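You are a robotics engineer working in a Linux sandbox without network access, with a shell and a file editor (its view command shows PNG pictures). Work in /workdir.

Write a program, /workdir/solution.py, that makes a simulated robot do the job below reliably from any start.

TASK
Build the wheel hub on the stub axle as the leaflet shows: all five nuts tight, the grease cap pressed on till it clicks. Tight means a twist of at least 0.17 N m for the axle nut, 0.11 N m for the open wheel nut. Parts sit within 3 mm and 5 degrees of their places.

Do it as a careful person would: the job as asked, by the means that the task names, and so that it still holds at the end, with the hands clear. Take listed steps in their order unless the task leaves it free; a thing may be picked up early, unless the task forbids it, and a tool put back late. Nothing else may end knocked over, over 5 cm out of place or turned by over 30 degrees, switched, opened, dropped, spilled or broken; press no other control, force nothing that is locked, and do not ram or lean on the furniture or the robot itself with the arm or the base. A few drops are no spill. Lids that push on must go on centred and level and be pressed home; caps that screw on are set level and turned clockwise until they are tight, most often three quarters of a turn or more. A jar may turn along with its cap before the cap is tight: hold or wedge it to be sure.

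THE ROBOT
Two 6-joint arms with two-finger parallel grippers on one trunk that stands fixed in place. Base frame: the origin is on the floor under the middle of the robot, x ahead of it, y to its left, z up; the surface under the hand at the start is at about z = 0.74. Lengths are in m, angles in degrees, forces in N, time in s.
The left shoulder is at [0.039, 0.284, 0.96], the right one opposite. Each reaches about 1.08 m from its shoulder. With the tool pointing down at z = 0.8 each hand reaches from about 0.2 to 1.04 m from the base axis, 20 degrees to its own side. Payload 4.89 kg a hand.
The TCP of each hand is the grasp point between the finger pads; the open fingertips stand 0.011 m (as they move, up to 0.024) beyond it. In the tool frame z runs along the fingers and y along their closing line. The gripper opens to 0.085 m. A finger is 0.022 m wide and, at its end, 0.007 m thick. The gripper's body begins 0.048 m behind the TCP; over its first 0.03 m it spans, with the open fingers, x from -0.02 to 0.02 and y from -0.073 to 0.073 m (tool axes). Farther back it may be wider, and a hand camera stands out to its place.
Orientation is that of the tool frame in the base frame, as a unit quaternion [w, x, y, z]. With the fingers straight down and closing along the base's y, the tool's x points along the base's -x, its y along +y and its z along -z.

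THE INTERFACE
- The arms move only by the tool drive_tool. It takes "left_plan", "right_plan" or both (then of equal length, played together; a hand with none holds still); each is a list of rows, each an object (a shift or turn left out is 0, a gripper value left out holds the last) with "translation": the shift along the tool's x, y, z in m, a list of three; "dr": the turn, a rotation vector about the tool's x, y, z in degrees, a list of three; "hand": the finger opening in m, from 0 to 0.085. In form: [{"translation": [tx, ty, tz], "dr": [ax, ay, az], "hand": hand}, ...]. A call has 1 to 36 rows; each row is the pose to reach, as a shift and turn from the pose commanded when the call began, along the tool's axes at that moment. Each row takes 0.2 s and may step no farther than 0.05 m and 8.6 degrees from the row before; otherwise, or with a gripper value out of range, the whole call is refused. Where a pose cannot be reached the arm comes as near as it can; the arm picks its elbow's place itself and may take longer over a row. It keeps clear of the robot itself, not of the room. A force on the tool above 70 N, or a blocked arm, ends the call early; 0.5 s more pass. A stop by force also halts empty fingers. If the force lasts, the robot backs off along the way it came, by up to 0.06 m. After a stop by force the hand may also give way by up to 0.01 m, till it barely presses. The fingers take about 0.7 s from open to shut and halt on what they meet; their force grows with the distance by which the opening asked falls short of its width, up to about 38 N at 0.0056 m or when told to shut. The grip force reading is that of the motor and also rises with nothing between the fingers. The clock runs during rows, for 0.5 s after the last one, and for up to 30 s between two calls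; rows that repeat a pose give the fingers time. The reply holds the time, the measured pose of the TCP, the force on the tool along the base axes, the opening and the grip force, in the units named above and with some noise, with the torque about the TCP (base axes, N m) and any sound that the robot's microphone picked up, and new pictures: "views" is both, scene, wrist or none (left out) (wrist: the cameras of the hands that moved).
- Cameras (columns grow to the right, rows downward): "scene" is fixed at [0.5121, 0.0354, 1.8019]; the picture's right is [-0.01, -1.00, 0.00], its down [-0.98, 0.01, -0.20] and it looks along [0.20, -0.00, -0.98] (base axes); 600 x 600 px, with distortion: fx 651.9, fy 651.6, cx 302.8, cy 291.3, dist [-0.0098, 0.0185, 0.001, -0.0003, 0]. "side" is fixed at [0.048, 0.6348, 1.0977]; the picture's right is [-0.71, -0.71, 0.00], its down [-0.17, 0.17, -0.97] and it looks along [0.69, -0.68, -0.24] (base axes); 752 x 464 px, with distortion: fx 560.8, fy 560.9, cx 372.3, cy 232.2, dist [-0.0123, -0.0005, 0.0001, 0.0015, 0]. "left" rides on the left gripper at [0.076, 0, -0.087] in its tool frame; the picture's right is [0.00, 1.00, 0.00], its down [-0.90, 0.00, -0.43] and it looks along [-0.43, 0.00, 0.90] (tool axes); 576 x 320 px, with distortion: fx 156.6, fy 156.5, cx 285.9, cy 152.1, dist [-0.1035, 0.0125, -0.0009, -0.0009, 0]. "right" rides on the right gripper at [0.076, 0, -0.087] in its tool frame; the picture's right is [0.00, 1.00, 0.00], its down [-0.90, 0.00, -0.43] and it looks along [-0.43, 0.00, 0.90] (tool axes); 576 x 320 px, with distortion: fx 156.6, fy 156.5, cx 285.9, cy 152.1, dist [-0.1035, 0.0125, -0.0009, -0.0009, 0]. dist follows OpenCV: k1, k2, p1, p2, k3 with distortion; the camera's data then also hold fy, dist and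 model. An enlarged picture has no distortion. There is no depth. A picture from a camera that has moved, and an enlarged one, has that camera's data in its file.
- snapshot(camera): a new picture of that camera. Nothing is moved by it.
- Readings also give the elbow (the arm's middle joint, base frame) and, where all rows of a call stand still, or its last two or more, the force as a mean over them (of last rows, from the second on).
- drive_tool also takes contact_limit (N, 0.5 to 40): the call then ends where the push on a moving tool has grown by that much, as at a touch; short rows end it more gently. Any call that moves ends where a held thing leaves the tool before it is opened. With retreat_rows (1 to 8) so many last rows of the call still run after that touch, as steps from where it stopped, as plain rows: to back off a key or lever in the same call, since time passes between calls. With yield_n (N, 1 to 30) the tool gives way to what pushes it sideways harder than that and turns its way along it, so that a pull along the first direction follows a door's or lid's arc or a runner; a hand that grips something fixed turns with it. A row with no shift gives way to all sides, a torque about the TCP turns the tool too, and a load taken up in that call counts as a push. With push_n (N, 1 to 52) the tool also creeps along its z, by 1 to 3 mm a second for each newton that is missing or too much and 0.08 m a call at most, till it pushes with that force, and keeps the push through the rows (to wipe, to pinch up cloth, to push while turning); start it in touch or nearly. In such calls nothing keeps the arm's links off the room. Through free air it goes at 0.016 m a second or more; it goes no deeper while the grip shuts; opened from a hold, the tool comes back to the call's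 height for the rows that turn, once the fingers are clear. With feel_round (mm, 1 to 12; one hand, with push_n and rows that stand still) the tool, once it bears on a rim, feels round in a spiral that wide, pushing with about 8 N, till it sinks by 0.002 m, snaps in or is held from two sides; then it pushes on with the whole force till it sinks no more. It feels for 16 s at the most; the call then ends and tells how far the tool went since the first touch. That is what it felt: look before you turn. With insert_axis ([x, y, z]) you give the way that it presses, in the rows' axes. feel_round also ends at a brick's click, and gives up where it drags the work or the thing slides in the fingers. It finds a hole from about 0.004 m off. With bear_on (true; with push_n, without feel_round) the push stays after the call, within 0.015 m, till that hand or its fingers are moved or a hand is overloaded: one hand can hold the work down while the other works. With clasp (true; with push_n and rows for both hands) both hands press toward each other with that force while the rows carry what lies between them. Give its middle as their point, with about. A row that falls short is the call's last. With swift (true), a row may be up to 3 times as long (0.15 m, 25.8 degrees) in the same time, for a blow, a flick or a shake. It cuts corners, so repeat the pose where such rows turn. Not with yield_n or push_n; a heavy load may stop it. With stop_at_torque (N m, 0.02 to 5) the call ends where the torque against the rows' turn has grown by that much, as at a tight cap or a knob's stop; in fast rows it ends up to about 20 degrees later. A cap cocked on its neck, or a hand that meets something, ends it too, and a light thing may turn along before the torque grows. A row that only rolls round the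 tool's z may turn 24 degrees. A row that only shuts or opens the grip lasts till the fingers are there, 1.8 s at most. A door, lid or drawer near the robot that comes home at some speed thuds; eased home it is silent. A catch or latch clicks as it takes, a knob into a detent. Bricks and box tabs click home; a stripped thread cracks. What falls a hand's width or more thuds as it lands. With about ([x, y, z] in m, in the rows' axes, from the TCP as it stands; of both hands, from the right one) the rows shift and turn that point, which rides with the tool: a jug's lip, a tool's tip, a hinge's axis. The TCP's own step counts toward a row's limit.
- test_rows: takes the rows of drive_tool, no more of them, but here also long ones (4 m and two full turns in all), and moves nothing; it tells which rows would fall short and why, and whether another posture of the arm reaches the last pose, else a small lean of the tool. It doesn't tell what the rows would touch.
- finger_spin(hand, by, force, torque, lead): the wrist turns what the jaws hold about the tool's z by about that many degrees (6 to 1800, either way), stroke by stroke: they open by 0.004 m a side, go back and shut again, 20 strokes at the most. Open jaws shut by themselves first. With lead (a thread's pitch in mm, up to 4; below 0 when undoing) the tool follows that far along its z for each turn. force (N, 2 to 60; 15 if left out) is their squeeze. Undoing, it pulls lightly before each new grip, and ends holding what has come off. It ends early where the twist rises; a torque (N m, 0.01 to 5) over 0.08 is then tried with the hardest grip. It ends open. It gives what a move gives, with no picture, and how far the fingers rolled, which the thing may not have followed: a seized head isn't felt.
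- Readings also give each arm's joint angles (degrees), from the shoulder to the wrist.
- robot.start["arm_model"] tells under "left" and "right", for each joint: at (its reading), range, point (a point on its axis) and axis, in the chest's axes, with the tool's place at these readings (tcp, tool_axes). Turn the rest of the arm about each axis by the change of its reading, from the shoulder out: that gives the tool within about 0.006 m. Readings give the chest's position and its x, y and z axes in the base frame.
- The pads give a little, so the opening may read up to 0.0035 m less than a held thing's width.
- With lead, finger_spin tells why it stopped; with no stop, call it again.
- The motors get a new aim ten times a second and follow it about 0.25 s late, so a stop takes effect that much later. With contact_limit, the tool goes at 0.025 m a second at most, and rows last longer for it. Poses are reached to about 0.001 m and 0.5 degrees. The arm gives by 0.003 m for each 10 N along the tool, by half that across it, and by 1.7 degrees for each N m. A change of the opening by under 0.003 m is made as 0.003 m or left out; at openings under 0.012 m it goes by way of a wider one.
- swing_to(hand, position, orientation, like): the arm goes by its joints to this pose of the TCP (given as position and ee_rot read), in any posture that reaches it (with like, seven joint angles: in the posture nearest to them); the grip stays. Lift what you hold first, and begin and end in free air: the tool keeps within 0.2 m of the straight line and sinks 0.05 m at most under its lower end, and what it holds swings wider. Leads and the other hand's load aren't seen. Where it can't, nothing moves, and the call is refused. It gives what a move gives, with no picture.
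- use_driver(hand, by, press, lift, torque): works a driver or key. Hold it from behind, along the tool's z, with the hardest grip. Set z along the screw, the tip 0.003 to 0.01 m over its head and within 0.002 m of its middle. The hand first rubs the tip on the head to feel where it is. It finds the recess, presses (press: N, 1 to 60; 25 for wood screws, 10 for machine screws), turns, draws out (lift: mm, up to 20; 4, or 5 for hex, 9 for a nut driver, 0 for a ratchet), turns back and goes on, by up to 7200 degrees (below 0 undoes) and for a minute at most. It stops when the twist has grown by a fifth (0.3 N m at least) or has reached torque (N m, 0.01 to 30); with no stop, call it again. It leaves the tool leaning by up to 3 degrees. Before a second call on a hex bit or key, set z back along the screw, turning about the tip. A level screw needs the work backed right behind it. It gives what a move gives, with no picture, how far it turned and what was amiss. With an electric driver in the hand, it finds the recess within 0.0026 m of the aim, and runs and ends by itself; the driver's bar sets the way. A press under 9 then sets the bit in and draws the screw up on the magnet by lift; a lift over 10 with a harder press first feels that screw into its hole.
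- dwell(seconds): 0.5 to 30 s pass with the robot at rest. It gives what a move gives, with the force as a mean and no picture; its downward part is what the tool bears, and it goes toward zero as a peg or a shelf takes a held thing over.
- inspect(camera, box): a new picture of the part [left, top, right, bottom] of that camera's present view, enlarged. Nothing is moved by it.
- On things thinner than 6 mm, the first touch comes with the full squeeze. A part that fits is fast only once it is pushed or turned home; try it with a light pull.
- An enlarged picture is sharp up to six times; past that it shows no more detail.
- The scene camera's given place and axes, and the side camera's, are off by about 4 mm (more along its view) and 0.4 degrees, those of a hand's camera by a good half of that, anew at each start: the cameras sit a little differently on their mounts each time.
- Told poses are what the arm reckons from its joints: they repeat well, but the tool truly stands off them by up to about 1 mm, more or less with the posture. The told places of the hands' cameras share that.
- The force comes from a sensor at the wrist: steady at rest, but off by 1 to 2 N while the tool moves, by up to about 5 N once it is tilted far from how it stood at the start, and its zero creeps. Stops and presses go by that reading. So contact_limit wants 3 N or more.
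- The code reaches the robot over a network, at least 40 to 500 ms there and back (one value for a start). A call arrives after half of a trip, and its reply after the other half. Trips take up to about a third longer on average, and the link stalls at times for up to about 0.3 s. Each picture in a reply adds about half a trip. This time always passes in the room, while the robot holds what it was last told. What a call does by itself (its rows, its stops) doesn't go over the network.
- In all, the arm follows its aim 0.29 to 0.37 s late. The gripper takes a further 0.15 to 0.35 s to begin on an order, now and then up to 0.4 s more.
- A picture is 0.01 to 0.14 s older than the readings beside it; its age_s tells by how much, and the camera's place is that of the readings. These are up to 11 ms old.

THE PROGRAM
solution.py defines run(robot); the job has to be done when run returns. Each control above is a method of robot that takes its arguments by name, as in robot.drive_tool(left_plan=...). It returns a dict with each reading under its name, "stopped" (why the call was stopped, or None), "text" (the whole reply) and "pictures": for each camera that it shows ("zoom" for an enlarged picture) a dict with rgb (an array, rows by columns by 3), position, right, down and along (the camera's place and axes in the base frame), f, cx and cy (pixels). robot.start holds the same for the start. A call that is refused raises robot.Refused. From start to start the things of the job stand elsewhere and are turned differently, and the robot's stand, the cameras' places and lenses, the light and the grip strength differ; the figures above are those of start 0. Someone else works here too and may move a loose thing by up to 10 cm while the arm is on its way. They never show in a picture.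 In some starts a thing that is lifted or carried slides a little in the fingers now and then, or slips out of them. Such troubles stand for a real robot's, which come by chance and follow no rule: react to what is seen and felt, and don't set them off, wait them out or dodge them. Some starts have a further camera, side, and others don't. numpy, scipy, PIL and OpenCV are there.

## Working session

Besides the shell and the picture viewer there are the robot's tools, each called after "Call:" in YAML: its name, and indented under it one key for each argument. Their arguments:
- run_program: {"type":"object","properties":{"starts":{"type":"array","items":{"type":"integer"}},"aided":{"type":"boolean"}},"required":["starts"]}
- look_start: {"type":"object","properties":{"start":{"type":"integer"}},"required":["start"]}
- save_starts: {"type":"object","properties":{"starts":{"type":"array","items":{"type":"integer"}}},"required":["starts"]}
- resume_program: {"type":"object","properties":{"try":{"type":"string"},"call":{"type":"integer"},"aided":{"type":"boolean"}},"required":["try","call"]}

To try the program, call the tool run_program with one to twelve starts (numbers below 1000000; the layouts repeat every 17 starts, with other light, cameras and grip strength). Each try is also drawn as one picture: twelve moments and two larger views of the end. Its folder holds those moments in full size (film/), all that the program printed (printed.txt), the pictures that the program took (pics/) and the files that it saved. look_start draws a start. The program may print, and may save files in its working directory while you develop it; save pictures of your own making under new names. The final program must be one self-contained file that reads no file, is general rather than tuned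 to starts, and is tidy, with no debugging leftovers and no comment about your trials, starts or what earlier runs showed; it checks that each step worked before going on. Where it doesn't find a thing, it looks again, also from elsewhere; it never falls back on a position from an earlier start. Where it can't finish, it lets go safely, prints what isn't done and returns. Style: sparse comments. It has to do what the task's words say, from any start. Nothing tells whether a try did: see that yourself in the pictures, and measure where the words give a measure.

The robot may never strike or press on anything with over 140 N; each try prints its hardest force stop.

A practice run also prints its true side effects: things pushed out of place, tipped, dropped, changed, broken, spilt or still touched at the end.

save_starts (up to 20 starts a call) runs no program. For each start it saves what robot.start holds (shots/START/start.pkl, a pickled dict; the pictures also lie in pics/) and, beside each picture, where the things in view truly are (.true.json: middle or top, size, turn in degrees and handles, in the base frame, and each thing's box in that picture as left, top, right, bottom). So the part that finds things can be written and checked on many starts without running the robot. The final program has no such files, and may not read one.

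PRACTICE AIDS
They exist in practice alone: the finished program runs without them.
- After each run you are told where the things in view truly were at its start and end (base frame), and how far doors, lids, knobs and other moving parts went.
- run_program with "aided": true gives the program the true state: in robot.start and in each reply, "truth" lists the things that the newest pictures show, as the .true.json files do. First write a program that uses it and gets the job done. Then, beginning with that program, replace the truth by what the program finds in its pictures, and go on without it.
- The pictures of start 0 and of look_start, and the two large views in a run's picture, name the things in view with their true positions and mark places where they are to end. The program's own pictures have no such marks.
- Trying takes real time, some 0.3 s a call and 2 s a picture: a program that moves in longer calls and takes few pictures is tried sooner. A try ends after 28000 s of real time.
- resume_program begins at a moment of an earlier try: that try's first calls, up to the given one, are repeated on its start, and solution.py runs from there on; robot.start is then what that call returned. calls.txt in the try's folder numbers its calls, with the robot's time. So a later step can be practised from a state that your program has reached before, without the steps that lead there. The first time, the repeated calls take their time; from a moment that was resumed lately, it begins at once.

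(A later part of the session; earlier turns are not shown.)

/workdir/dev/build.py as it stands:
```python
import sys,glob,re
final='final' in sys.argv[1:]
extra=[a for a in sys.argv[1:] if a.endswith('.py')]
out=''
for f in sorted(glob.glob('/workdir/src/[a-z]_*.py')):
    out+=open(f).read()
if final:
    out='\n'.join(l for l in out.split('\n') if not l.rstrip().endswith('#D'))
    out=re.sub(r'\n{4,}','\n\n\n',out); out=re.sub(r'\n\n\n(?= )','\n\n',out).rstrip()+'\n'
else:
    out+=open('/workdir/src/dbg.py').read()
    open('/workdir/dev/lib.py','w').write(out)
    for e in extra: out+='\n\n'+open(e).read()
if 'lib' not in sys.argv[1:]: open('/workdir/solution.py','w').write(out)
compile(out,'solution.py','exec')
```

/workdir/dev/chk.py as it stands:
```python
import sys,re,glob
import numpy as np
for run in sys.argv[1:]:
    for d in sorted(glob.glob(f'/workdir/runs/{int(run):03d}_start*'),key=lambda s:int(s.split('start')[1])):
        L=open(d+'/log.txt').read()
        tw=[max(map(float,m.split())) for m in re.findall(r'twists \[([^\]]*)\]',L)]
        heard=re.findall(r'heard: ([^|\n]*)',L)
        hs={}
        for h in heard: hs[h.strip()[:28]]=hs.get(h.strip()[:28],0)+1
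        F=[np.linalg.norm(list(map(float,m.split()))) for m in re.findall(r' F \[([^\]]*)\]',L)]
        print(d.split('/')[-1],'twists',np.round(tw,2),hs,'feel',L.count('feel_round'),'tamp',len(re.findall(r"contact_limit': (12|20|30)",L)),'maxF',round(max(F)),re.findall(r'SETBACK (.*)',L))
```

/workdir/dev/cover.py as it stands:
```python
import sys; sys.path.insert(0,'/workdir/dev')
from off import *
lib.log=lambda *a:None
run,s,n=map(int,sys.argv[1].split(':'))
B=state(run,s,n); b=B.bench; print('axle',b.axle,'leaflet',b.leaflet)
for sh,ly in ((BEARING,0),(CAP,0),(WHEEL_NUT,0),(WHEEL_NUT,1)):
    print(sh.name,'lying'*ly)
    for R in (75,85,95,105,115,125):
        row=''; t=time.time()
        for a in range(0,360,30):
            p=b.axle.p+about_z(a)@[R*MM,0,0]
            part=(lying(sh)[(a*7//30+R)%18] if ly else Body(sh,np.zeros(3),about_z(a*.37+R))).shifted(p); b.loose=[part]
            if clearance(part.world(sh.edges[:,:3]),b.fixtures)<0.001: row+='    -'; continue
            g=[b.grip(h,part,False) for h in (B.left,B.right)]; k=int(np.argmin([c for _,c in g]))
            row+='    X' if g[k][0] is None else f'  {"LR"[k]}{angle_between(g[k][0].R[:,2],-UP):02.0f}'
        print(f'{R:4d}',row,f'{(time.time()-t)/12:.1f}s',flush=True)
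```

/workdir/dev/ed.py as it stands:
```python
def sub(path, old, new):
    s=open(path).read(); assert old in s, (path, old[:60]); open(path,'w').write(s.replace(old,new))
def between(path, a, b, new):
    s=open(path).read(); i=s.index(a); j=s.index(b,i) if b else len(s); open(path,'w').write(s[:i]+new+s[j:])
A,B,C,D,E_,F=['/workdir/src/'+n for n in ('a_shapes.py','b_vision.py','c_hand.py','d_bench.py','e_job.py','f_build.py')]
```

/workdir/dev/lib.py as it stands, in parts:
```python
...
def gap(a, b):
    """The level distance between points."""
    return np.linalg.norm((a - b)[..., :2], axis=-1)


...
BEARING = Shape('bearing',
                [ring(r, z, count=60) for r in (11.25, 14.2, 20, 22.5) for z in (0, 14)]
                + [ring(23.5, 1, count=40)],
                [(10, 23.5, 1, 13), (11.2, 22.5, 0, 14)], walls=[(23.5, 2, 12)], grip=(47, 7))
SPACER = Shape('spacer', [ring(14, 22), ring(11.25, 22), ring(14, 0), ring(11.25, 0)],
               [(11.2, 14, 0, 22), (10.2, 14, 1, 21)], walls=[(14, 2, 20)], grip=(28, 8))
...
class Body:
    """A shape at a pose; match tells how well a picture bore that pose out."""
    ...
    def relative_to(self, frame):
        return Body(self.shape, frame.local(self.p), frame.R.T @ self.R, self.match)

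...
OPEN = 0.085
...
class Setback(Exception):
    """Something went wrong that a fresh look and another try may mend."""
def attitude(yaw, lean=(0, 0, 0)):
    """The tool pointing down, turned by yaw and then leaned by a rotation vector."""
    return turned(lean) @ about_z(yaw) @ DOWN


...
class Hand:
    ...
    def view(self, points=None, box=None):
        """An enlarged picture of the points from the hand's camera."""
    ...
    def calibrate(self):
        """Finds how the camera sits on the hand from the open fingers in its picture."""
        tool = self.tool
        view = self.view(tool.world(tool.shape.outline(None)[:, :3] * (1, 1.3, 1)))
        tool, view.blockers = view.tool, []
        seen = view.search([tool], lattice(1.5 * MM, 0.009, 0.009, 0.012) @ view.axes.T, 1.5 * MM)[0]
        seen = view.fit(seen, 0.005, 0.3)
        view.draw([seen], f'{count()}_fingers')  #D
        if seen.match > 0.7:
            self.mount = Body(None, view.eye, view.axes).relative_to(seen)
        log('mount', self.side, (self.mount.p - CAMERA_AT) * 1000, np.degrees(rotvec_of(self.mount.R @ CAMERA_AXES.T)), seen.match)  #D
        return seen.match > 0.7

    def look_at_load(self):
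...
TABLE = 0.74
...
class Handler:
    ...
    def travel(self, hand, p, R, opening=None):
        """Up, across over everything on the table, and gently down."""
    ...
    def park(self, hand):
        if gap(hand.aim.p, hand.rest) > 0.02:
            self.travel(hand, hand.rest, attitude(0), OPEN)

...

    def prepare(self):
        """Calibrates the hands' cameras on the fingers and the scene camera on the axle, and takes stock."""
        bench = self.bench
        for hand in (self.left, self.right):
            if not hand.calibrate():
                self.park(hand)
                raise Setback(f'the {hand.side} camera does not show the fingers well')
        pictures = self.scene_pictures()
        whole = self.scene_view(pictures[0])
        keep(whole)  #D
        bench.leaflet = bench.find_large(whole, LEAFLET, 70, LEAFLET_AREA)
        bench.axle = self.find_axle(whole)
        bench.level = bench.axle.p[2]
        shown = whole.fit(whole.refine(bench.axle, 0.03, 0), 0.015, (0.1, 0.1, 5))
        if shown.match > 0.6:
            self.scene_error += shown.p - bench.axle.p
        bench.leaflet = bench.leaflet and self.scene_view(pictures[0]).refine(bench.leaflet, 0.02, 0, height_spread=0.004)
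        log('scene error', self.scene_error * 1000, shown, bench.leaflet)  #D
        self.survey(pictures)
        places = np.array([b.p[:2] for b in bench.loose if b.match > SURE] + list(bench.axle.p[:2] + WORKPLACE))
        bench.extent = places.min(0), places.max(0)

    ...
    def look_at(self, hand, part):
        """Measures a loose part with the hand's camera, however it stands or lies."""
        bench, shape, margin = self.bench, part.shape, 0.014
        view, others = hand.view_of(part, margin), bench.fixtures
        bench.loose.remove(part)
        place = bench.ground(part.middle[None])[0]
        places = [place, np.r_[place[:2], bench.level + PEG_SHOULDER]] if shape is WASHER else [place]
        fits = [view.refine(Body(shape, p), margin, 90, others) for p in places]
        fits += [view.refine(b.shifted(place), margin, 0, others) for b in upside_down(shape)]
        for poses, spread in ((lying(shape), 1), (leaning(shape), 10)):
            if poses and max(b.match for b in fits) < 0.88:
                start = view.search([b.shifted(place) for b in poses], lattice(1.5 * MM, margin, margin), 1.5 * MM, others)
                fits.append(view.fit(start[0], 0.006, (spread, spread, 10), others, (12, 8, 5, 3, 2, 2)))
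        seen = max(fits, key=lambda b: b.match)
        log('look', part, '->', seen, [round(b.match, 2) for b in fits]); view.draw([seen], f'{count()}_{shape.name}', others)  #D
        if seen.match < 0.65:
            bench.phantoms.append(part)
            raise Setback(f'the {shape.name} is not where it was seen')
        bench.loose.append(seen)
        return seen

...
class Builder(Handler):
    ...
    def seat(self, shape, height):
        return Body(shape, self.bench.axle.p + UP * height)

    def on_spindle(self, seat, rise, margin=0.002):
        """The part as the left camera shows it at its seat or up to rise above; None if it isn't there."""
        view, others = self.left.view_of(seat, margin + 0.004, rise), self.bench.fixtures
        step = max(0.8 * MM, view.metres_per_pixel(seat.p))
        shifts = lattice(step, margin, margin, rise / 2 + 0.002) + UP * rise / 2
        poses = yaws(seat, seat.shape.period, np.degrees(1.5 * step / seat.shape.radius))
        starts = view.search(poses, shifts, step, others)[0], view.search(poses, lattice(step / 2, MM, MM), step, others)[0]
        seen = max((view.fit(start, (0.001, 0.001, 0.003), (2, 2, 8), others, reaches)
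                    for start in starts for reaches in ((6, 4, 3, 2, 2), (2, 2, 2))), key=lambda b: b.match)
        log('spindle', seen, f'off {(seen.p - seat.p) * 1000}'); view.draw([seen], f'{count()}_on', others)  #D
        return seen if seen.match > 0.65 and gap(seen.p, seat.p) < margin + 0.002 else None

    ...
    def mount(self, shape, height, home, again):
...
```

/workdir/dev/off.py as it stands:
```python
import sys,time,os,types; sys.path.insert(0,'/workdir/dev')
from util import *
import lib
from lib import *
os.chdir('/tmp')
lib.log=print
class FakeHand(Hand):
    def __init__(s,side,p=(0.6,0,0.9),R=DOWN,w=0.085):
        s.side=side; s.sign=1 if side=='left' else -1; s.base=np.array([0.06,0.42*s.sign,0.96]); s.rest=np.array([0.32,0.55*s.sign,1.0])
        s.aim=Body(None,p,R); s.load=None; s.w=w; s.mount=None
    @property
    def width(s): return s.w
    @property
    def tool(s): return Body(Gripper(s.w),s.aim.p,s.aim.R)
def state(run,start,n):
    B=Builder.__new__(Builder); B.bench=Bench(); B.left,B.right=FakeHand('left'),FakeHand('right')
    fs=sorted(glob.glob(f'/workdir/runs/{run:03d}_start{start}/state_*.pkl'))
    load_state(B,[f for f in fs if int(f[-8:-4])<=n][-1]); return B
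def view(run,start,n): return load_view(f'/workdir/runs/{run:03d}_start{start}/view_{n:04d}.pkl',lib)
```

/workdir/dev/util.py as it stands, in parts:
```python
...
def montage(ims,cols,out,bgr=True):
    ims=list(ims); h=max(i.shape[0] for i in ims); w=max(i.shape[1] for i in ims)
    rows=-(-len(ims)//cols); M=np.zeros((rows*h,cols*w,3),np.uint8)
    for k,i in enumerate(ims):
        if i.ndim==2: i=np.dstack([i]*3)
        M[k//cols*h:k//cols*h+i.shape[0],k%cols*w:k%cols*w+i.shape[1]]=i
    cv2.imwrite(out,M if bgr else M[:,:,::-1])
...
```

```bash
cd /workdir && grep -H 'mount' runs/020_*/log.txt runs/018_*/log.txt | sed 's/runs.0//; s/.log.txt://' | cut -c1-120 | awk '{print}' | grep -E ' 0\.[0-8][0-9]*$|0\.9[0-4][0-9]*$|start56'; grep -A12 'look <grease.*0\.68' runs/020_start56/log.txt | cut -c1-220
```

```text
20_start56    mount left [1.65 2.45 0.65] [ 0.13  0.05 -0.16] 1.0
20_start56    mount right [ 5.2  -5.47 -6.88] [-0.06  0.05  0.11] 0.7586206896551724
20_start58    mount left [ 0.39 -1.45 -2.2 ] [ 0.08  0.01 -0.04] 0.9396551724137931
20_start59    mount right [0.77 1.1  0.34] [ 0.11  0.03 -0.12] 0.9051724137931034
20_start60    mount left [-1.56 -0.71 -1.52] [ 0.05  0.05 -0.09] 0.9137931034482759
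    look <grease cap [ 895.5 -195.9  739.2] yaw -1.7 lean [ 0. -0.] m 0.94> -> <grease cap [ 891.1 -196.5  740.5] yaw 0.3 lean [-0.   0.1] m 0.68> [0.68, 0.6, 0.36, 0.27]
[194] 499.9 R drive_ n2 h73 {'contact_limit': 8} [ 891.5 -196.3  825.8] yaw -0.2 [0.  0.2] F [0.6 1.4 0.6] T [-0.21  0.09 -0.01] w 73.1 g 0.1 
[195] 503.0 R drive_ n12  {'contact_limit': 8} [ 891.5 -196.3  771.2] yaw -0.2 [0.  0.2] F [0.3 1.2 0.6] T [-0.17  0.05  0.01] w 73.1 g 0.0 
[196] 504.9 R drive_ n1 h0  [ 891.4 -196.   771.7] yaw -0.2 [ 0.1 -0. ] F [0.7 1.2 2. ] T [-0.08  0.06  0.  ] w 59.7 g 37.6 
[197] 505.8 R drive_ n1   [ 891.4 -196.   771.7] yaw -0.2 [ 0.1 -0. ] F [0.6 1.  2.8] T [-0.06  0.1  -0.01] w 59.7 g 37.6 
[198] 507.5 R drive_ n5   [ 890.7 -196.5  820.1] yaw -0.2 [0.  0.1] F [ 0.7  2.1 -0.1] T [-0.31  0.09 -0.01] w 59.7 g 37.3 
[199] 509.4 R drive_ n6   [ 749.5 -106.6  819.9] yaw -0.2 [-0.1 -0.1] F [0.9 1.4 0.4] T [-0.2   0.13 -0.01] w 59.7 g 37.8 
[200] 510.9 R drive_ n4  {'contact_limit': 8} [ 749.9 -105.8  804.7] yaw 0.3 [ 0.2 -0.5] F [0.7 1.8 0.4] T [-0.25  0.11  0.01] w 59.7 g 37.0 
[201] 513.6 R drive_ n13  {'contact_limit': 5} [ 750.3 -105.9  771.8] yaw 0.3 [ 0.2 -0.5] F [0.  1.3 1.5] T [-0.21  0.03  0.  ] w 59.7 g 36.7 stopped in row 11 (right hand): CONTACT
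[202] 515.1 R drive_ n1 h73  [ 750.3 -105.9  771.8] yaw 0.3 [ 0.2 -0.5] F [0.2 1.2 1. ] T [-0.17  0.01  0.02] w 73.1 g 0.0 
    grip <tool [ 750.1 -105.8  770.1] yaw 150.0 lean [ 0. -0.] m 0.00> room 16.2
[203] 517.6 R drive_ n9   [ 750.  -106.3  888.1] yaw 0.3 [ 0.2 -0.5] F [1.  1.9 0.1] T [-0.27  0.15 -0.01] w 73.1 g 0.1 
[204] 521.8 R drive_ n17 h85  [ 318.1 -547.1 1002.1] yaw -0.2 [-0.2  0. ] F [0.4 1.6 0.6] T [-0.23  0.08  0.01] w 85.3 g 0.0 
--
    look <grease cap [ 750.1 -105.8  739.2] yaw 0.8 lean [ 0. -0.] m 0.68> -> <grease cap [ 753.4 -106.   740.3] yaw 0.1 lean [-0.1 -0.1] m 0.90> [0.9, 0.67]
[208] 531.7 L drive_ n2 h73 {'contact_limit': 8} [ 753.9 -105.2  826.3] yaw -29.8 [-0.1  0. ] F [0.1 0.2 0.9] T [-0.04 -0.01  0.01] w 72.8 g 0.0 
[209] 535.0 L drive_ n13  {'contact_limit': 8} [ 753.2 -105.8  771.1] yaw -29.8 [-0.1  0. ] F [0.3 0.3 0.5] T [-0.04  0.03  0.  ] w 72.8 g 0.0 
[210] 536.8 L drive_ n1 h0  [ 753.2 -105.6  771.3] yaw -30.3 [ 0. -0.] F [0.4 0.3 0.4] T [-0.04  0.01 -0.01] w 59.7 g 37.8 
[211] 537.7 L drive_ n1   [ 753.2 -105.6  771.3] yaw -30.3 [ 0. -0.] F [0.5 0.3 0.3] T [-0.04  0.05  0.  ] w 59.7 g 37.9 
[212] 540.4 L drive_ n10   [ 753.3 -105.7  895.2] yaw -30.3 [-0.1  0. ] F [0.2 0.5 0.3] T [-0.09  0.   -0.01] w 59.7 g 37.7 
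[213] 542.9 L drive_ n8   [721.1 149.8 895.7] yaw -12.0 [0.2 0.4] F [ 0.  -0.4 -0.3] T [ 0.07 -0.03 -0.01] w 59.7 g 37.5 
    load <grease cap [-0.4 -0.  31. ] yaw 149.7 lean [ 0.  -0.2] m 0.90> -> <grease cap [-0.1 -0.  30.8] yaw 149.7 lean [ 0.  -0.2] m 0.84>
[215] 544.4 L drive_ n3  {'contact_limit': 8} [721.3 149.8 887. ] yaw -12.1 [0.2 0.4] F [0.2 0.5 0.4] T [-0.06  0.    0.01] w 59.7 g 37.4 
[216] 546.0 L drive_ n4  {'contact_limit': 8} [720.4 149.4 882.5] yaw -12.1 [0.2 0.4] F [ 0.3  0.5 -0.2] T [-0.06  0.03  0.02] w 59.7 g 38.0 
[217] 549.8 L drive_ n18  {'contact_limit': 6} [720.2 149.3 856.6] yaw -12.1 [ 0.2 -0.1] F [0.2 0.5 1.1] T [-0.06  0.01  0.02] w 59.7 g 37.8 stopped in row 16 (left hand): CONTACT
    lowered <grease cap [720.3 149.4 825.8] yaw 18.3 lean [ 0.2 -0.3] m 0.84> off [-0.27 -0.14] lowest 86.4
[218] 551.1 L drive_ n1 h73  [720.2 149.3 856.5] yaw -12.1 [ 0.2 -0.1] F [0.3 0.5 0.5] T [-0.08  0.02  0.01] w 72.5 g 0.0 
```

```bash
cd /workdir && grep -h 'mount' runs/020_*/log.txt runs/018_*/log.txt runs/015_*/log.txt | sed 's/[][]/ /g' | awk '{printf "%s %.1f %.1f %.1f m%.2f | ", substr($2,1,1),$3,$4,$5,$9}'; python3 - <<'E'
import cv2
a=cv2.imread('runs/020_start56/dbg_0002_fingers.jpg'); b=cv2.imread('runs/020_start56/dbg_0001_fingers.jpg')
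import numpy as np
cv2.imwrite('/tmp/a.png',cv2.resize(np.vstack([a,b]),None,fx=2.5,fy=2.5,interpolation=cv2.INTER_CUBIC))
E
```

```text
l -0.8 -1.6 -1.4 m1.00 | r 1.1 -2.5 -0.5 m0.98 | l 0.6 -0.9 -5.0 m1.00 | r -0.4 -1.3 -2.0 m1.00 | l -0.3 1.8 -1.9 m1.00 | r 2.8 0.1 -5.5 m0.98 | l 1.6 2.5 0.7 m1.00 | r 5.2 -5.5 -6.9 m0.76 | l 1.2 -0.2 1.2 m0.98 | r -2.2 -1.8 -1.0 m1.00 | l 0.4 -1.4 -2.2 m0.94 | r 0.8 1.4 -1.7 m1.00 | l -1.6 -1.3 2.0 m0.97 | r 0.8 1.1 0.3 m0.91 | l -1.6 -0.7 -1.5 m0.91 | r -0.1 -1.2 -0.1 m1.00 | l -0.8 -0.6 1.5 m0.97 | r -0.3 -1.3 -2.5 m0.97 | l 1.1 -1.8 -4.3 m1.00 | r 0.9 1.0 -2.8 m0.99 | l -1.0 -0.1 -1.4 m1.00 | r -0.4 -0.3 -1.5 m1.00 | l -0.6 -0.9 0.8 m0.97 | r 2.1 -1.4 -7.2 m1.00 | l -3.0 0.1 0.2 m1.00 | r 0.5 -0.4 -2.6 m1.00 | l 1.1 0.6 0.9 m1.00 | r -1.0 0.0 -0.8 m0.98 | l -0.0 -0.6 -0.1 m0.97 | r -2.6 -2.9 -2.1 m1.00 | l -2.2 -0.8 -3.7 m1.00 | r 0.7 -1.2 -3.6 m1.00 | l -0.9 -0.6 0.9 m1.00 | r -4.9 0.5 3.7 m0.97 | l 0.1 -3.5 2.2 m1.00 | r -2.8 2.0 -0.3 m1.00 | l 1.9 -1.9 -0.7 m1.00 | r -1.6 -1.4 -2.2 m0.98 | l -1.7 -3.5 1.1 m0.97 | r -2.9 -2.2 0.9 m0.98 | l -1.4 0.7 0.9 m0.97 | r 0.9 0.5 -2.1 m0.97 | l -2.4 -1.4 5.6 m1.00 | r 0.5 1.4 0.7 m0.97 | l 0.4 0.2 3.3 m0.97 | r -1.1 0.9 -2.4 m1.00 | l -3.0 -1.2 -0.2 m0.98 | r -0.6 -0.6 3.0 m1.00 | l -1.8 0.1 1.0 m1.00 | r -3.4 -0.6 -0.8 m1.00 | l 1.9 -1.0 1.0 m1.00 | r -2.5 -1.1 -0.2 m1.00 | l 0.9 2.1 -3.1 m0.99 | r -2.8 -0.4 2.6 m0.98 | l -0.8 0.8 2.8 m1.00 | r -1.5 1.0 -0.8 m1.00 | l 1.0 1.5 1.5 m0.99 | r -0.9 -0.4 -1.8 m1.00 | l -1.7 -3.1 2.0 m0.97 | r -1.7 -0.4 -1.1 m1.00 | l 0.4 1.0 -1.7 m0.98 | r -1.6 -0.4 3.4 m0.97 | l -1.5 -0.3 -0.8 m1.00 | r 0.7 0.6 -0.2 m1.00 | l 2.4 -2.0 -3.3 m1.00 | r 0.3 0.3 -1.1 m1.00 | l 2.9 -1.9 -2.7 m1.00 | r -0.6 1.3 3.2 m0.98 | l -1.0 2.7 3.7 m1.00 | r 0.8 -0.1 -3.6 m1.00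 | l -1.6 -1.5 3.6 m1.00 | r -0.7 1.8 -2.2 m0.98 | 
```

View /tmp/a.png

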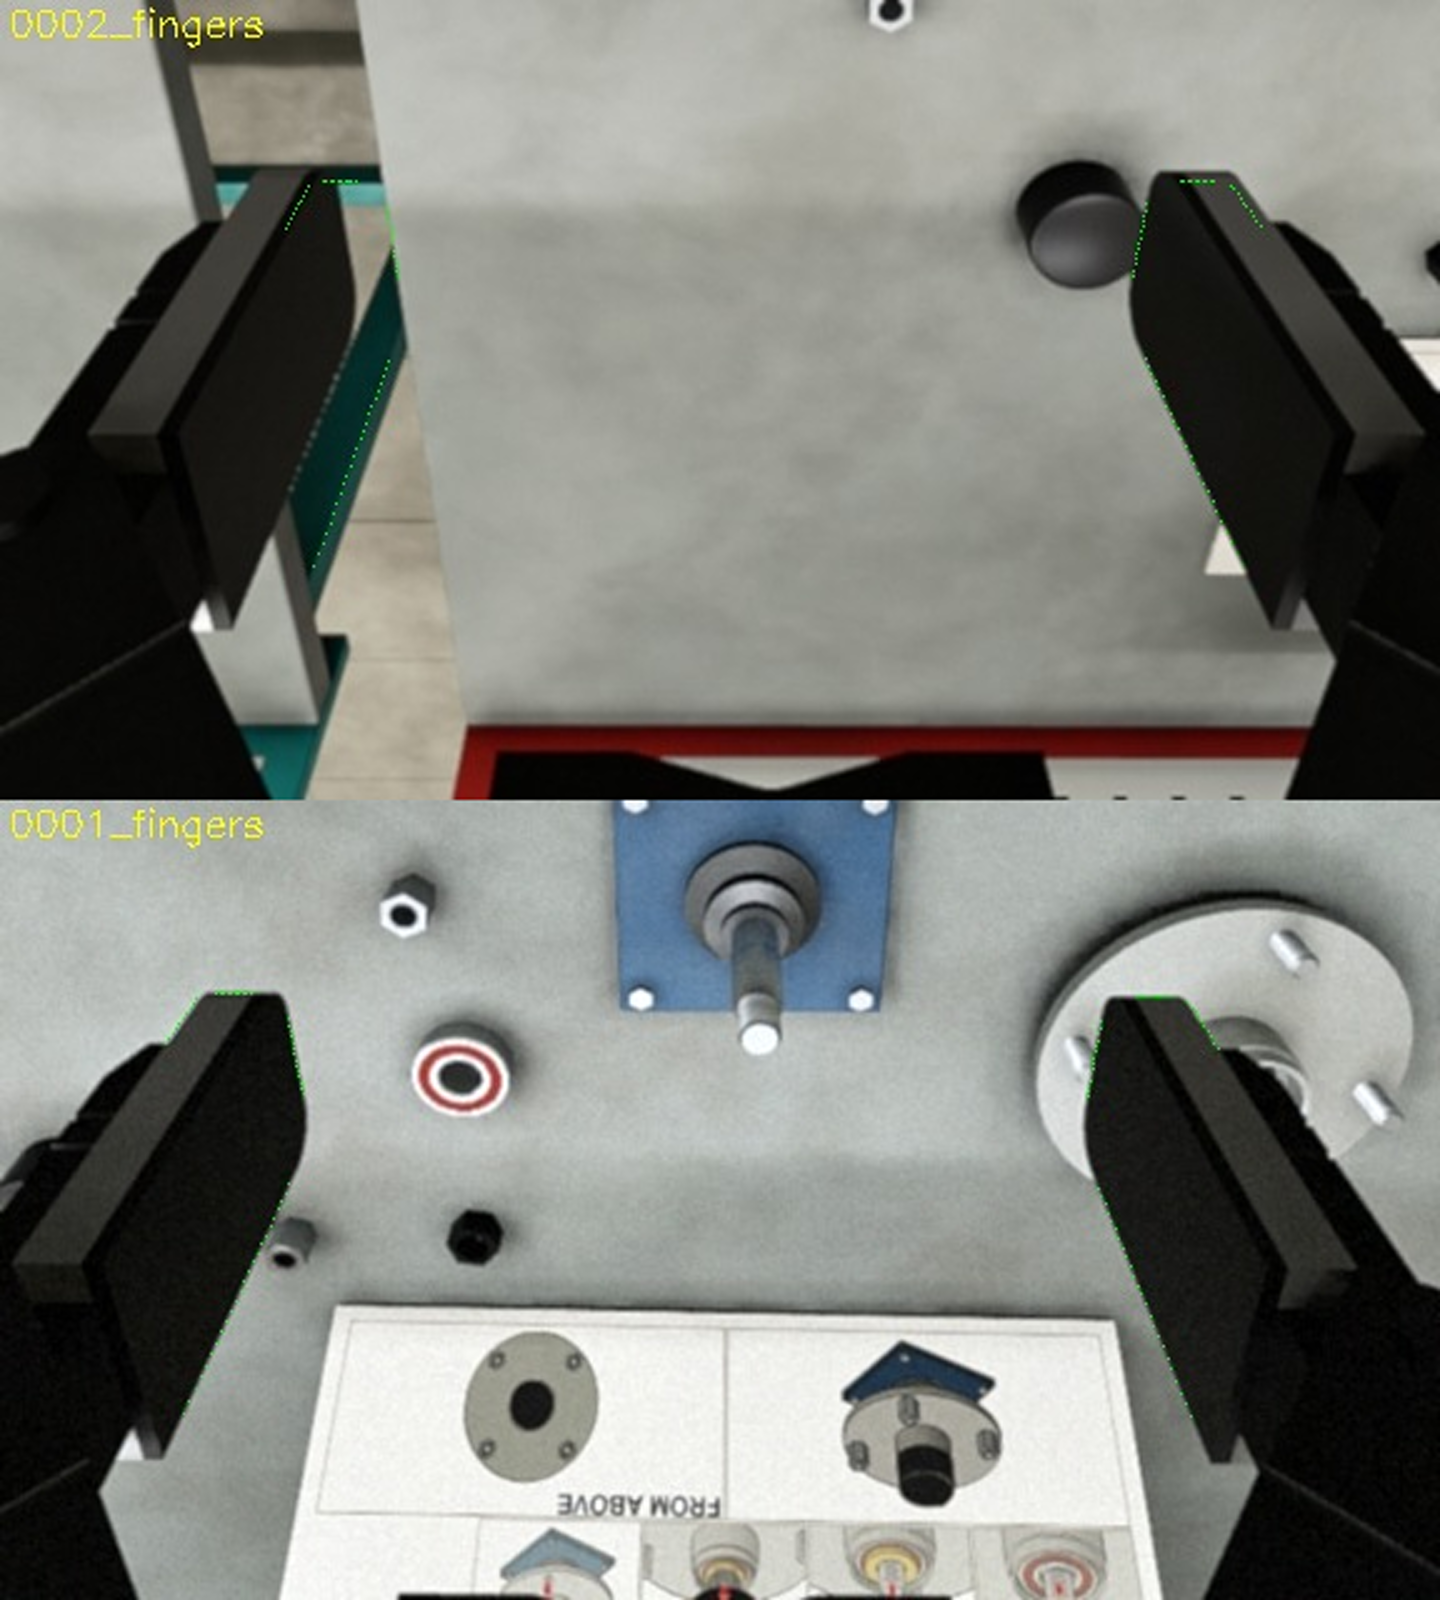

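```bash
cd /workdir && python3 - <<'E'
import sys; sys.path.insert(0,'dev')
from ed import *
sub(C,'''        """Finds how the camera sits on the hand from the open fingers in its picture."""''','''        """Finds how the camera sits on the hand from the open fingers in its picture; tells the best match yet."""''')
sub(C,"""        if seen.match > 0.7:
            self.mount = Body(None, view.eye, view.axes).relative_to(seen)
""","""        if seen.match > max(0.85, self.mount.match):
            self.mount = Body(None, view.eye, view.axes, seen.match).relative_to(seen)
""")
sub(C,"        return seen.match > 0.7\n","        return self.mount.match\n")
sub(E_,"""        for hand in (self.left, self.right):
            if not hand.calibrate():
                self.park(hand)
                raise Setback(f'the {hand.side} camera does not show the fingers well')
""","""        self.calibrate(self.left)
        self.calibrate(self.right)
""")
sub(E_,"    def prepare(self):",'''    def calibrate(self, hand):
        """Tries one background after another until the hand's camera shows the fingers well."""
        for x, y in ((0.62, 0.2), (0.66, 0.05), (0.56, 0.1)):
            if hand.calibrate() > 0.93:
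                return
            self.travel(hand, np.array([x, y * hand.sign, TABLE + 0.2]), attitude(0), OPEN)
        if not hand.calibrate():
            raise Setback(f'the {hand.side} camera does not show the fingers well')

    def prepare(self):''')
sub(F,"        return seen if seen.match > 0.65 and gap(seen.p, seat.p) < margin + 0.002 else None","""        needed = 0.7 if seat.shape in (BEARING, SPACER) else 0.57
        return seen if seen.match > needed and gap(seen.p, seat.p) < margin + 0.002 else None""")
sub(E_,"        if seen.match < 0.65:\n            bench.phantoms","        if seen.match < 0.62:\n            bench.phantoms")
E
python3 dev/build.py
```

```text
(no output)
```

Call:
run_program:
  starts: [60,56,65,66,67,68,69,70,71,72,73,74]

```text
start 60: the program ran to its end; ended at 1609 s after 419 calls; force stops 0; side effects: none; picture: runs/021_start60/film.png
truly, at the start (base frame, m): sealed bearing middle [0.651, -0.113, 0.747], turned -54.0 degrees; sealed bearing middle [0.729, -0.059, 0.747], turned -85.0 degrees; spacer tube middle [0.828, 0.056, 0.751], turned -89.0 degrees; wheel hub middle [0.685, 0.317, 0.766], turned 175.0 degrees; thrust washer middle [0.748, -0.144, 0.759], turned -94.0 degrees; axle nut middle [0.62, 0.187, 0.747], turned 118.0 degrees; grease cap middle [0.815, -0.063, 0.756], turned 174.0 degrees; open wheel nut middle [0.61, 0.075, 0.749], turned -161.0 degrees; open wheel nut middle [0.613, 0.128, 0.749], turned -143.0 degrees; open wheel nut middle [0.764, -0.278, 0.749], turned 92.0 degrees; open wheel nut middle [0.628, -0.193, 0.749], turned -43.0 degrees; washer peg middle [0.748, -0.144, 0.751], turned -94.0 degrees
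truly, at the end (base frame, m): sealed bearing middle [0.72, 0.1, 0.787], turned -42.0 degrees; sealed bearing middle [0.72, 0.1, 0.823], turned -70.0 degrees; spacer tube middle [0.72, 0.1, 0.805], turned -110.0 degrees; wheel hub middle [0.721, 0.1, 0.806], turned 146.0 degrees; thrust washer middle [0.721, 0.1, 0.832], turned -35.0 degrees; axle nut middle [0.72, 0.1, 0.84], turned 96.0 degrees; grease cap middle [0.721, 0.1, 0.84], turned -173.0 degrees; open wheel nut middle [0.652, 0.086, 0.813], turned -137.0 degrees; open wheel nut middle [0.789, 0.114, 0.813], turned -76.0 degrees; open wheel nut middle [0.735, 0.031, 0.813], turned 14.0 degrees; open wheel nut middle [0.707, 0.169, 0.813], turned -48.0 degrees

start 56: the program ran to its end; ended at 1417 s after 401 calls; force stops 0; side effects: none; picture: runs/021_start56/film.png
truly, at the start (base frame, m): sealed bearing middle [0.816, 0.014, 0.747], turned 54.0 degrees; sealed bearing middle [0.586, 0.214, 0.747], turned -115.0 degrees; spacer tube middle [0.576, 0.037, 0.751], turned -177.0 degrees; wheel hub middle [0.8, 0.366, 0.766], turned 125.0 degrees; thrust washer middle [0.591, -0.136, 0.759], turned -62.0 degrees; axle nut middle [0.924, 0.01, 0.747], turned -130.0 degrees; grease cap middle [0.894, -0.193, 0.756], turned -36.0 degrees; open wheel nut middle [0.723, -0.001, 0.749], turned 23.0 degrees; open wheel nut middle [0.596, -0.06, 0.749], turned 6.0 degrees; open wheel nut middle [0.928, -0.085, 0.749], turned 162.0 degrees; open wheel nut middle [0.771, -0.299, 0.749], turned -147.0 degrees; washer peg middle [0.591, -0.136, 0.751], turned -62.0 degrees
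truly, at the end (base frame, m): sealed bearing middle [0.72, 0.15, 0.823], turned 60.0 degrees; sealed bearing middle [0.72, 0.15, 0.787], turned -118.0 degrees; spacer tube middle [0.72, 0.15, 0.805], turned -171.0 degrees; wheel hub middle [0.72, 0.15, 0.806], turned 99.0 degrees; thrust washer middle [0.72, 0.149, 0.832], turned -19.0 degrees; axle nut middle [0.72, 0.15, 0.84], turned -132.0 degrees; grease cap middle [0.72, 0.15, 0.84], turned -31.0 degrees; open wheel nut middle [0.777, 0.109, 0.813], turned 56.0 degrees; open wheel nut middle [0.663, 0.19, 0.813], turned -3.0 degrees; open wheel nut middle [0.761, 0.207, 0.813], turned -94.0 degrees; open wheel nut middle [0.68, 0.093, 0.813], turned -94.0 degrees

start 65: the program ran to its end; ended at 1753 s after 462 calls; force stops 0; side effects: none; picture: runs/021_start65/film.png
truly, at the start (base frame, m): sealed bearing middle [0.787, -0.142, 0.747], turned -62.0 degrees; sealed bearing middle [0.897, 0.046, 0.747], turned -113.0 degrees; spacer tube middle [0.899, 0.193, 0.751], turned 132.0 degrees; wheel hub middle [0.849, 0.46, 0.766], turned -57.0 degrees; thrust washer middle [0.655, -0.176, 0.759], turned -82.0 degrees; axle nut middle [0.745, -0.244, 0.747], turned 139.0 degrees; grease cap middle [0.717, 0.029, 0.756], turned 5.0 degrees; open wheel nut middle [0.9, -0.25, 0.749], turned -90.0 degrees; open wheel nut middle [0.678, 0.229, 0.749], turned -151.0 degrees; open wheel nut middle [0.703, -0.105, 0.749], turned -28.0 degrees; open wheel nut middle [0.851, -0.063, 0.749], turned 174.0 degrees; washer peg middle [0.655, -0.176, 0.751], turned -82.0 degrees
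truly, at the end (base frame, m): sealed bearing middle [0.77, 0.15, 0.823], turned -52.0 degrees; sealed bearing middle [0.77, 0.15, 0.787], turned -117.0 degrees; spacer tube middle [0.77, 0.15, 0.805], turned 125.0 degrees; wheel hub middle [0.77, 0.15, 0.806], turned -88.0 degrees; thrust washer middle [0.77, 0.15, 0.831], turned -117.0 degrees; axle nut middle [0.77, 0.15, 0.84], turned 154.0 degrees; grease cap middle [0.77, 0.15, 0.84], turned 7.0 degrees; open wheel nut middle [0.723, 0.099, 0.813], turned -42.0 degrees; open wheel nut middle [0.822, 0.102, 0.813], turned 169.0 degrees; open wheel nut middle [0.719, 0.198, 0.813], turned -11.0 degrees; open wheel nut middle [0.818, 0.201, 0.813], turned -102.0 degrees

start 66: the program ran to its end; ended at 1606 s after 426 calls; force stops 0; side effects: none; picture: runs/021_start66/film.png
truly, at the start (base frame, m): sealed bearing middle [0.737, -0.095, 0.747], turned -13.0 degrees; sealed bearing middle [0.629, -0.081, 0.747], turned 3.0 degrees; spacer tube middle [0.726, -0.337, 0.751], turned 112.0 degrees; wheel hub middle [0.668, 0.229, 0.766], turned 24.0 degrees; thrust washer middle [0.651, -0.259, 0.759], turned -87.0 degrees; axle nut middle [0.535, -0.116, 0.747], turned -17.0 degrees; grease cap middle [0.886, -0.155, 0.756], turned -102.0 degrees; open wheel nut middle [0.768, -0.16, 0.749], turned 39.0 degrees; open wheel nut middle [0.62, -0.33, 0.749], turned -43.0 degrees; open wheel nut middle [0.552, -0.352, 0.749], turned -134.0 degrees; open wheel nut middle [0.796, -0.269, 0.749], turned -81.0 degrees; washer peg middle [0.651, -0.259, 0.751], turned -87.0 degrees
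truly, at the end (base frame, m): sealed bearing middle [0.72, 0.05, 0.787], turned -5.0 degrees; sealed bearing middle [0.72, 0.05, 0.823], turned -34.0 degrees; spacer tube middle [0.72, 0.05, 0.805], turned 117.0 degrees; wheel hub middle [0.72, 0.049, 0.806], turned -9.0 degrees; thrust washer middle [0.72, 0.05, 0.832], turned -27.0 degrees; axle nut middle [0.72, 0.05, 0.84], turned -31.0 degrees; grease cap middle [0.72, 0.049, 0.84], turned -94.0 degrees; open wheel nut middle [0.762, -0.007, 0.813], turned 39.0 degrees; open wheel nut middle [0.777, 0.091, 0.813], turned -53.0 degrees; open wheel nut middle [0.679, 0.106, 0.813], turned 158.0 degrees; open wheel nut middle [0.664, 0.008, 0.813], turned 7.0 degrees

start 67: the program ran to its end; ended at 1527 s after 430 calls; force stops 0; side effects: none; picture: runs/021_start67/film.png
truly, at the start (base frame, m): sealed bearing middle [0.702, 0.138, 0.747], turned 37.0 degrees; sealed bearing middle [1.0, -0.069, 0.747], turned 96.0 degrees; spacer tube middle [0.75, 0.206, 0.751], turned 96.0 degrees; wheel hub middle [0.899, 0.395, 0.766], turned -114.0 degrees; thrust washer middle [0.758, -0.196, 0.759], turned -72.0 degrees; axle nut middle [0.81, -0.038, 0.747], turned 177.0 degrees; grease cap middle [0.866, -0.243, 0.756], turned -42.0 degrees; open wheel nut middle [0.734, -0.281, 0.749], turned 78.0 degrees; open wheel nut middle [0.701, -0.025, 0.749], turned -101.0 degrees; open wheel nut middle [0.988, 0.01, 0.749], turned -12.0 degrees; open wheel nut middle [0.907, -0.088, 0.749], turned -18.0 degrees; washer peg middle [0.758, -0.196, 0.751], turned -72.0 degrees
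truly, at the end (base frame, m): sealed bearing middle [0.82, 0.1, 0.787], turned 31.0 degrees; sealed bearing middle [0.82, 0.1, 0.823], turned 95.0 degrees; spacer tube middle [0.82, 0.1, 0.805], turned 91.0 degrees; wheel hub middle [0.82, 0.1, 0.806], turned -145.0 degrees; thrust washer middle [0.821, 0.1, 0.831], turned -31.0 degrees; axle nut middle [0.82, 0.1, 0.84], turned -151.0 degrees; grease cap middle [0.82, 0.1, 0.84], turned -50.0 degrees; open wheel nut middle [0.752, 0.112, 0.813], turned 81.0 degrees; open wheel nut middle [0.889, 0.088, 0.813], turned -98.0 degrees; open wheel nut middle [0.808, 0.031, 0.813], turned -68.0 degrees; open wheel nut middle [0.832, 0.169, 0.813], turned -69.0 degrees

start 68: the program ran to its end; ended at 1534 s after 451 calls; force stops 0; side effects: none; picture: runs/021_start68/film.png
truly, at the start (base frame, m): sealed bearing middle [0.645, -0.131, 0.747], turned -77.0 degrees; sealed bearing middle [0.553, -0.16, 0.747], turned 85.0 degrees; spacer tube middle [0.641, -0.058, 0.751], turned 158.0 degrees; wheel hub middle [0.659, 0.341, 0.766], turned -17.0 degrees; thrust washer middle [0.675, -0.215, 0.759], turned -114.0 degrees; axle nut middle [0.764, -0.02, 0.747], turned -126.0 degrees; grease cap middle [0.857, -0.003, 0.756], turned 91.0 degrees; open wheel nut middle [0.732, -0.076, 0.749], turned 72.0 degrees; open wheel nut middle [0.793, 0.194, 0.749], turned -164.0 degrees; open wheel nut middle [0.651, 0.006, 0.749], turned -173.0 degrees; open wheel nut middle [0.774, -0.18, 0.749], turned 67.0 degrees; washer peg middle [0.675, -0.215, 0.751], turned -114.0 degrees
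truly, at the end (base frame, m): sealed bearing middle [0.72, 0.1, 0.787], turned -65.0 degrees; sealed bearing middle [0.72, 0.1, 0.823], turned 102.0 degrees; spacer tube middle [0.72, 0.1, 0.805], turned 156.0 degrees; wheel hub middle [0.72, 0.1, 0.806], turned -45.0 degrees; thrust washer middle [0.72, 0.1, 0.831], turned -125.0 degrees; axle nut middle [0.72, 0.1, 0.84], turned -151.0 degrees; grease cap middle [0.72, 0.1, 0.84], turned 96.0 degrees; open wheel nut middle [0.79, 0.1, 0.813], turned 91.0 degrees; open wheel nut middle [0.65, 0.1, 0.813], turned -88.0 degrees; open wheel nut middle [0.72, 0.17, 0.813], turned 121.0 degrees; open wheel nut middle [0.72, 0.03, 0.813], turned 2.0 degrees
setback: the fingers did not close squarely on the spacer

start 69: the program ran to its end; ended at 1553 s after 445 calls; force stops 0; side effects: none; picture: runs/021_start69/film.png
truly, at the start (base frame, m): sealed bearing middle [0.912, 0.01, 0.747], turned 24.0 degrees; sealed bearing middle [0.714, -0.118, 0.747], turned -31.0 degrees; spacer tube middle [0.738, 0.166, 0.751], turned -47.0 degrees; wheel hub middle [0.866, 0.425, 0.766], turned 151.0 degrees; thrust washer middle [0.721, -0.26, 0.759], turned -78.0 degrees; axle nut middle [0.78, -0.006, 0.747], turned 125.0 degrees; grease cap middle [0.659, 0.041, 0.756], turned -9.0 degrees; open wheel nut middle [0.826, 0.275, 0.749], turned -155.0 degrees; open wheel nut middle [0.683, 0.196, 0.749], turned -5.0 degrees; open wheel nut middle [0.881, -0.118, 0.749], turned 7.0 degrees; open wheel nut middle [0.806, -0.116, 0.749], turned -9.0 degrees; washer peg middle [0.721, -0.26, 0.751], turned -78.0 degrees
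truly, at the end (base frame, m): sealed bearing middle [0.82, 0.1, 0.823], turned 14.0 degrees; sealed bearing middle [0.82, 0.1, 0.787], turned -17.0 degrees; spacer tube middle [0.82, 0.099, 0.805], turned -137.0 degrees; wheel hub middle [0.82, 0.1, 0.806], turned 112.0 degrees; thrust washer middle [0.82, 0.1, 0.831], turned -25.0 degrees; axle nut middle [0.82, 0.1, 0.84], turned -60.0 degrees; grease cap middle [0.82, 0.1, 0.84], turned -7.0 degrees; open wheel nut middle [0.885, 0.073, 0.813], turned -170.0 degrees; open wheel nut middle [0.756, 0.127, 0.813], turned 10.0 degrees; open wheel nut middle [0.793, 0.035, 0.813], turned -81.0 degrees; open wheel nut middle [0.847, 0.164, 0.813], turned 98.0 degrees
setback: the spacer is not where it was seen

start 70: the program ran to its end; ended at 1649 s after 440 calls; force stops 0; side effects: none; picture: runs/021_start70/film.png
truly, at the start (base frame, m): sealed bearing middle [0.928, 0.181, 0.747], turned -179.0 degrees; sealed bearing middle [0.698, 0.003, 0.747], turned -154.0 degrees; spacer tube middle [0.619, 0.144, 0.751], turned 158.0 degrees; wheel hub middle [0.821, 0.406, 0.766], turned -109.0 degrees; thrust washer middle [0.716, -0.088, 0.759], turned -70.0 degrees; axle nut middle [0.921, 0.1, 0.747], turned -87.0 degrees; grease cap middle [0.848, -0.037, 0.756], turned -107.0 degrees; open wheel nut middle [0.694, 0.249, 0.749], turned 129.0 degrees; open wheel nut middle [0.936, -0.184, 0.749], turned -29.0 degrees; open wheel nut middle [0.729, -0.206, 0.749], turned -121.0 degrees; open wheel nut middle [0.838, -0.152, 0.749], turned 177.0 degrees; washer peg middle [0.716, -0.088, 0.751], turned -70.0 degrees
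truly, at the end (base frame, m): sealed bearing middle [0.77, 0.15, 0.823], turned 177.0 degrees; sealed bearing middle [0.77, 0.15, 0.787], turned -147.0 degrees; spacer tube middle [0.77, 0.15, 0.805], turned 154.0 degrees; wheel hub middle [0.771, 0.15, 0.806], turned -143.0 degrees; thrust washer middle [0.771, 0.15, 0.832], turned -15.0 degrees; axle nut middle [0.77, 0.15, 0.84], turned -131.0 degrees; grease cap middle [0.771, 0.15, 0.84], turned -101.0 degrees; open wheel nut middle [0.84, 0.14, 0.813], turned 143.0 degrees; open wheel nut middle [0.761, 0.08, 0.813], turned -67.0 degrees; open wheel nut middle [0.701, 0.159, 0.813], turned -97.0 degrees; open wheel nut middle [0.78, 0.219, 0.813], turned 113.0 degrees

start 71: the program ran to its end; ended at 1383 s after 372 calls; force stops 0; side effects: none; picture: runs/021_start71/film.png
truly, at the start (base frame, m): sealed bearing middle [0.843, 0.19, 0.747], turned -146.0 degrees; sealed bearing middle [0.601, 0.021, 0.747], turned -19.0 degrees; spacer tube middle [0.695, 0.095, 0.751], turned -20.0 degrees; wheel hub middle [0.724, 0.459, 0.766], turned 153.0 degrees; thrust washer middle [0.716, -0.181, 0.759], turned -109.0 degrees; axle nut middle [0.585, -0.08, 0.747], turned -141.0 degrees; grease cap middle [0.781, 0.054, 0.756], turned -54.0 degrees; open wheel nut middle [0.554, -0.162, 0.749], turned 158.0 degrees; open wheel nut middle [0.584, 0.222, 0.749], turned -111.0 degrees; open wheel nut middle [0.85, -0.049, 0.749], turned -67.0 degrees; open wheel nut middle [0.747, -0.107, 0.749], turned 170.0 degrees; washer peg middle [0.716, -0.181, 0.751], turned -109.0 degrees
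truly, at the end (base frame, m): sealed bearing middle [0.72, 0.2, 0.787], turned -146.0 degrees; sealed bearing middle [0.72, 0.2, 0.823], turned -18.0 degrees; spacer tube middle [0.72, 0.2, 0.805], turned 6.0 degrees; wheel hub middle [0.721, 0.2, 0.806], turned 118.0 degrees; thrust washer middle [0.72, 0.2, 0.831], turned -112.0 degrees; axle nut middle [0.72, 0.2, 0.84], turned -145.0 degrees; grease cap middle [0.721, 0.2, 0.84], turned -57.0 degrees; open wheel nut middle [0.741, 0.267, 0.813], turned -77.0 degrees; open wheel nut middle [0.788, 0.179, 0.813], turned -105.0 degrees; open wheel nut middle [0.7, 0.133, 0.813], turned -136.0 degrees; open wheel nut middle [0.654, 0.22, 0.813], turned -165.0 degrees

start 72: the program ran to its end; ended at 1646 s after 430 calls; force stops 0; side effects: none; picture: runs/021_start72/film.png
truly, at the start (base frame, m): sealed bearing middle [0.784, 0.072, 0.747], turned 154.0 degrees; sealed bearing middle [0.781, -0.136, 0.747], turned 26.0 degrees; spacer tube middle [0.696, -0.314, 0.751], turned 90.0 degrees; wheel hub middle [0.641, 0.377, 0.766], turned -52.0 degrees; thrust washer middle [0.565, -0.291, 0.759], turned -68.0 degrees; axle nut middle [0.76, -0.295, 0.747], turned -22.0 degrees; grease cap middle [0.562, -0.035, 0.756], turned 156.0 degrees; open wheel nut middle [0.849, -0.203, 0.749], turned 78.0 degrees; open wheel nut middle [0.694, -0.053, 0.749], turned -48.0 degrees; open wheel nut middle [0.771, -0.008, 0.749], turned -51.0 degrees; open wheel nut middle [0.949, -0.223, 0.749], turned -37.0 degrees; washer peg middle [0.565, -0.291, 0.751], turned -68.0 degrees
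truly, at the end (base frame, m): sealed bearing middle [0.67, 0.1, 0.787], turned 144.0 degrees; sealed bearing middle [0.67, 0.1, 0.823], turned 42.0 degrees; spacer tube middle [0.67, 0.1, 0.805], turned 109.0 degrees; wheel hub middle [0.671, 0.099, 0.806], turned -82.0 degrees; thrust washer middle [0.671, 0.1, 0.832], turned -118.0 degrees; axle nut middle [0.67, 0.1, 0.84], turned -87.0 degrees; grease cap middle [0.67, 0.099, 0.84], turned 158.0 degrees; open wheel nut middle [0.713, 0.155, 0.813], turned 144.0 degrees; open wheel nut middle [0.615, 0.142, 0.813], turned -5.0 degrees; open wheel nut middle [0.726, 0.057, 0.813], turned -66.0 degrees; open wheel nut middle [0.628, 0.044, 0.813], turned 25.0 degrees; washer peg middle [0.565, -0.291, 0.751], turned -68.0 degrees
setback: the bearing is not where it was seen

start 73: the program ran to its end; ended at 1688 s after 489 calls; force stops 0; side effects: none; picture: runs/021_start73/film.png
truly, at the start (base frame, m): sealed bearing middle [0.816, 0.014, 0.747], turned 54.0 degrees; sealed bearing middle [0.586, 0.214, 0.747], turned -115.0 degrees; spacer tube middle [0.576, 0.037, 0.751], turned -177.0 degrees; wheel hub middle [0.8, 0.366, 0.766], turned 125.0 degrees; thrust washer middle [0.591, -0.136, 0.759], turned -62.0 degrees; axle nut middle [0.924, 0.01, 0.747], turned -130.0 degrees; grease cap middle [0.894, -0.193, 0.756], turned -36.0 degrees; open wheel nut middle [0.723, -0.001, 0.749], turned 23.0 degrees; open wheel nut middle [0.596, -0.06, 0.749], turned 6.0 degrees; open wheel nut middle [0.928, -0.085, 0.749], turned 162.0 degrees; open wheel nut middle [0.771, -0.299, 0.749], turned -147.0 degrees; washer peg middle [0.591, -0.136, 0.751], turned -62.0 degrees
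truly, at the end (base frame, m): sealed bearing middle [0.72, 0.15, 0.823], turned 62.0 degrees; sealed bearing middle [0.72, 0.15, 0.787], turned -117.0 degrees; spacer tube middle [0.72, 0.15, 0.805], turned -171.0 degrees; wheel hub middle [0.721, 0.149, 0.806], turned 92.0 degrees; thrust washer middle [0.72, 0.15, 0.832], turned -20.0 degrees; axle nut middle [0.72, 0.15, 0.84], turned -132.0 degrees; grease cap middle [0.721, 0.149, 0.84], turned -37.0 degrees; open wheel nut middle [0.772, 0.102, 0.813], turned 48.0 degrees; open wheel nut middle [0.669, 0.197, 0.813], turned -12.0 degrees; open wheel nut middle [0.768, 0.201, 0.813], turned -102.0 degrees; open wheel nut middle [0.673, 0.098, 0.813], turned -102.0 degrees
setback: the bearing is not where it was seen
setback: the washer is not in its seat
setback: the wheel nut is no longer on its thread

start 74: the program ran to its end; ended at 1833 s after 565 calls; force stops 0; side effects: none; picture: runs/021_start74/film.png
truly, at the start (base frame, m): sealed bearing middle [0.668, 0.014, 0.747], turned 1.0 degrees; sealed bearing middle [0.785, -0.069, 0.747], turned -174.0 degrees; spacer tube middle [0.935, 0.234, 0.751], turned -112.0 degrees; wheel hub middle [0.728, 0.318, 0.766], turned -158.0 degrees; thrust washer middle [0.676, -0.171, 0.759], turned -70.0 degrees; axle nut middle [0.847, -0.026, 0.747], turned -108.0 degrees; grease cap middle [0.919, -0.1, 0.756], turned 97.0 degrees; open wheel nut middle [0.985, 0.041, 0.749], turned 129.0 degrees; open wheel nut middle [0.88, 0.038, 0.749], turned -22.0 degrees; open wheel nut middle [0.92, 0.011, 0.749], turned 15.0 degrees; open wheel nut middle [0.701, 0.153, 0.749], turned -168.0 degrees; washer peg middle [0.676,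 -0.171, 0.751], turned -70.0 degrees
truly, at the end (base frame, m): sealed bearing middle [0.82, 0.15, 0.787], turned 8.0 degrees; sealed bearing middle [0.82, 0.15, 0.823], turned -148.0 degrees; spacer tube middle [0.82, 0.15, 0.805], turned -116.0 degrees; wheel hub middle [0.821, 0.149, 0.806], turned 177.0 degrees; thrust washer middle [0.82, 0.15, 0.832], turned -18.0 degrees; axle nut middle [0.82, 0.15, 0.84], turned -75.0 degrees; grease cap middle [0.821, 0.149, 0.84], turned 104.0 degrees; open wheel nut middle [0.769, 0.102, 0.813], turned -166.0 degrees; open wheel nut middle [0.773, 0.201, 0.813], turned -76.0 degrees; open wheel nut middle [0.872, 0.197, 0.813], turned 73.0 degrees; open wheel nut middle [0.868, 0.098, 0.813], turned 163.0 degrees
setback: the bearing is not where it was seen
setback: the bearing slipped out of the fingers
setback: the wheel nut slipped out of the fingers
```

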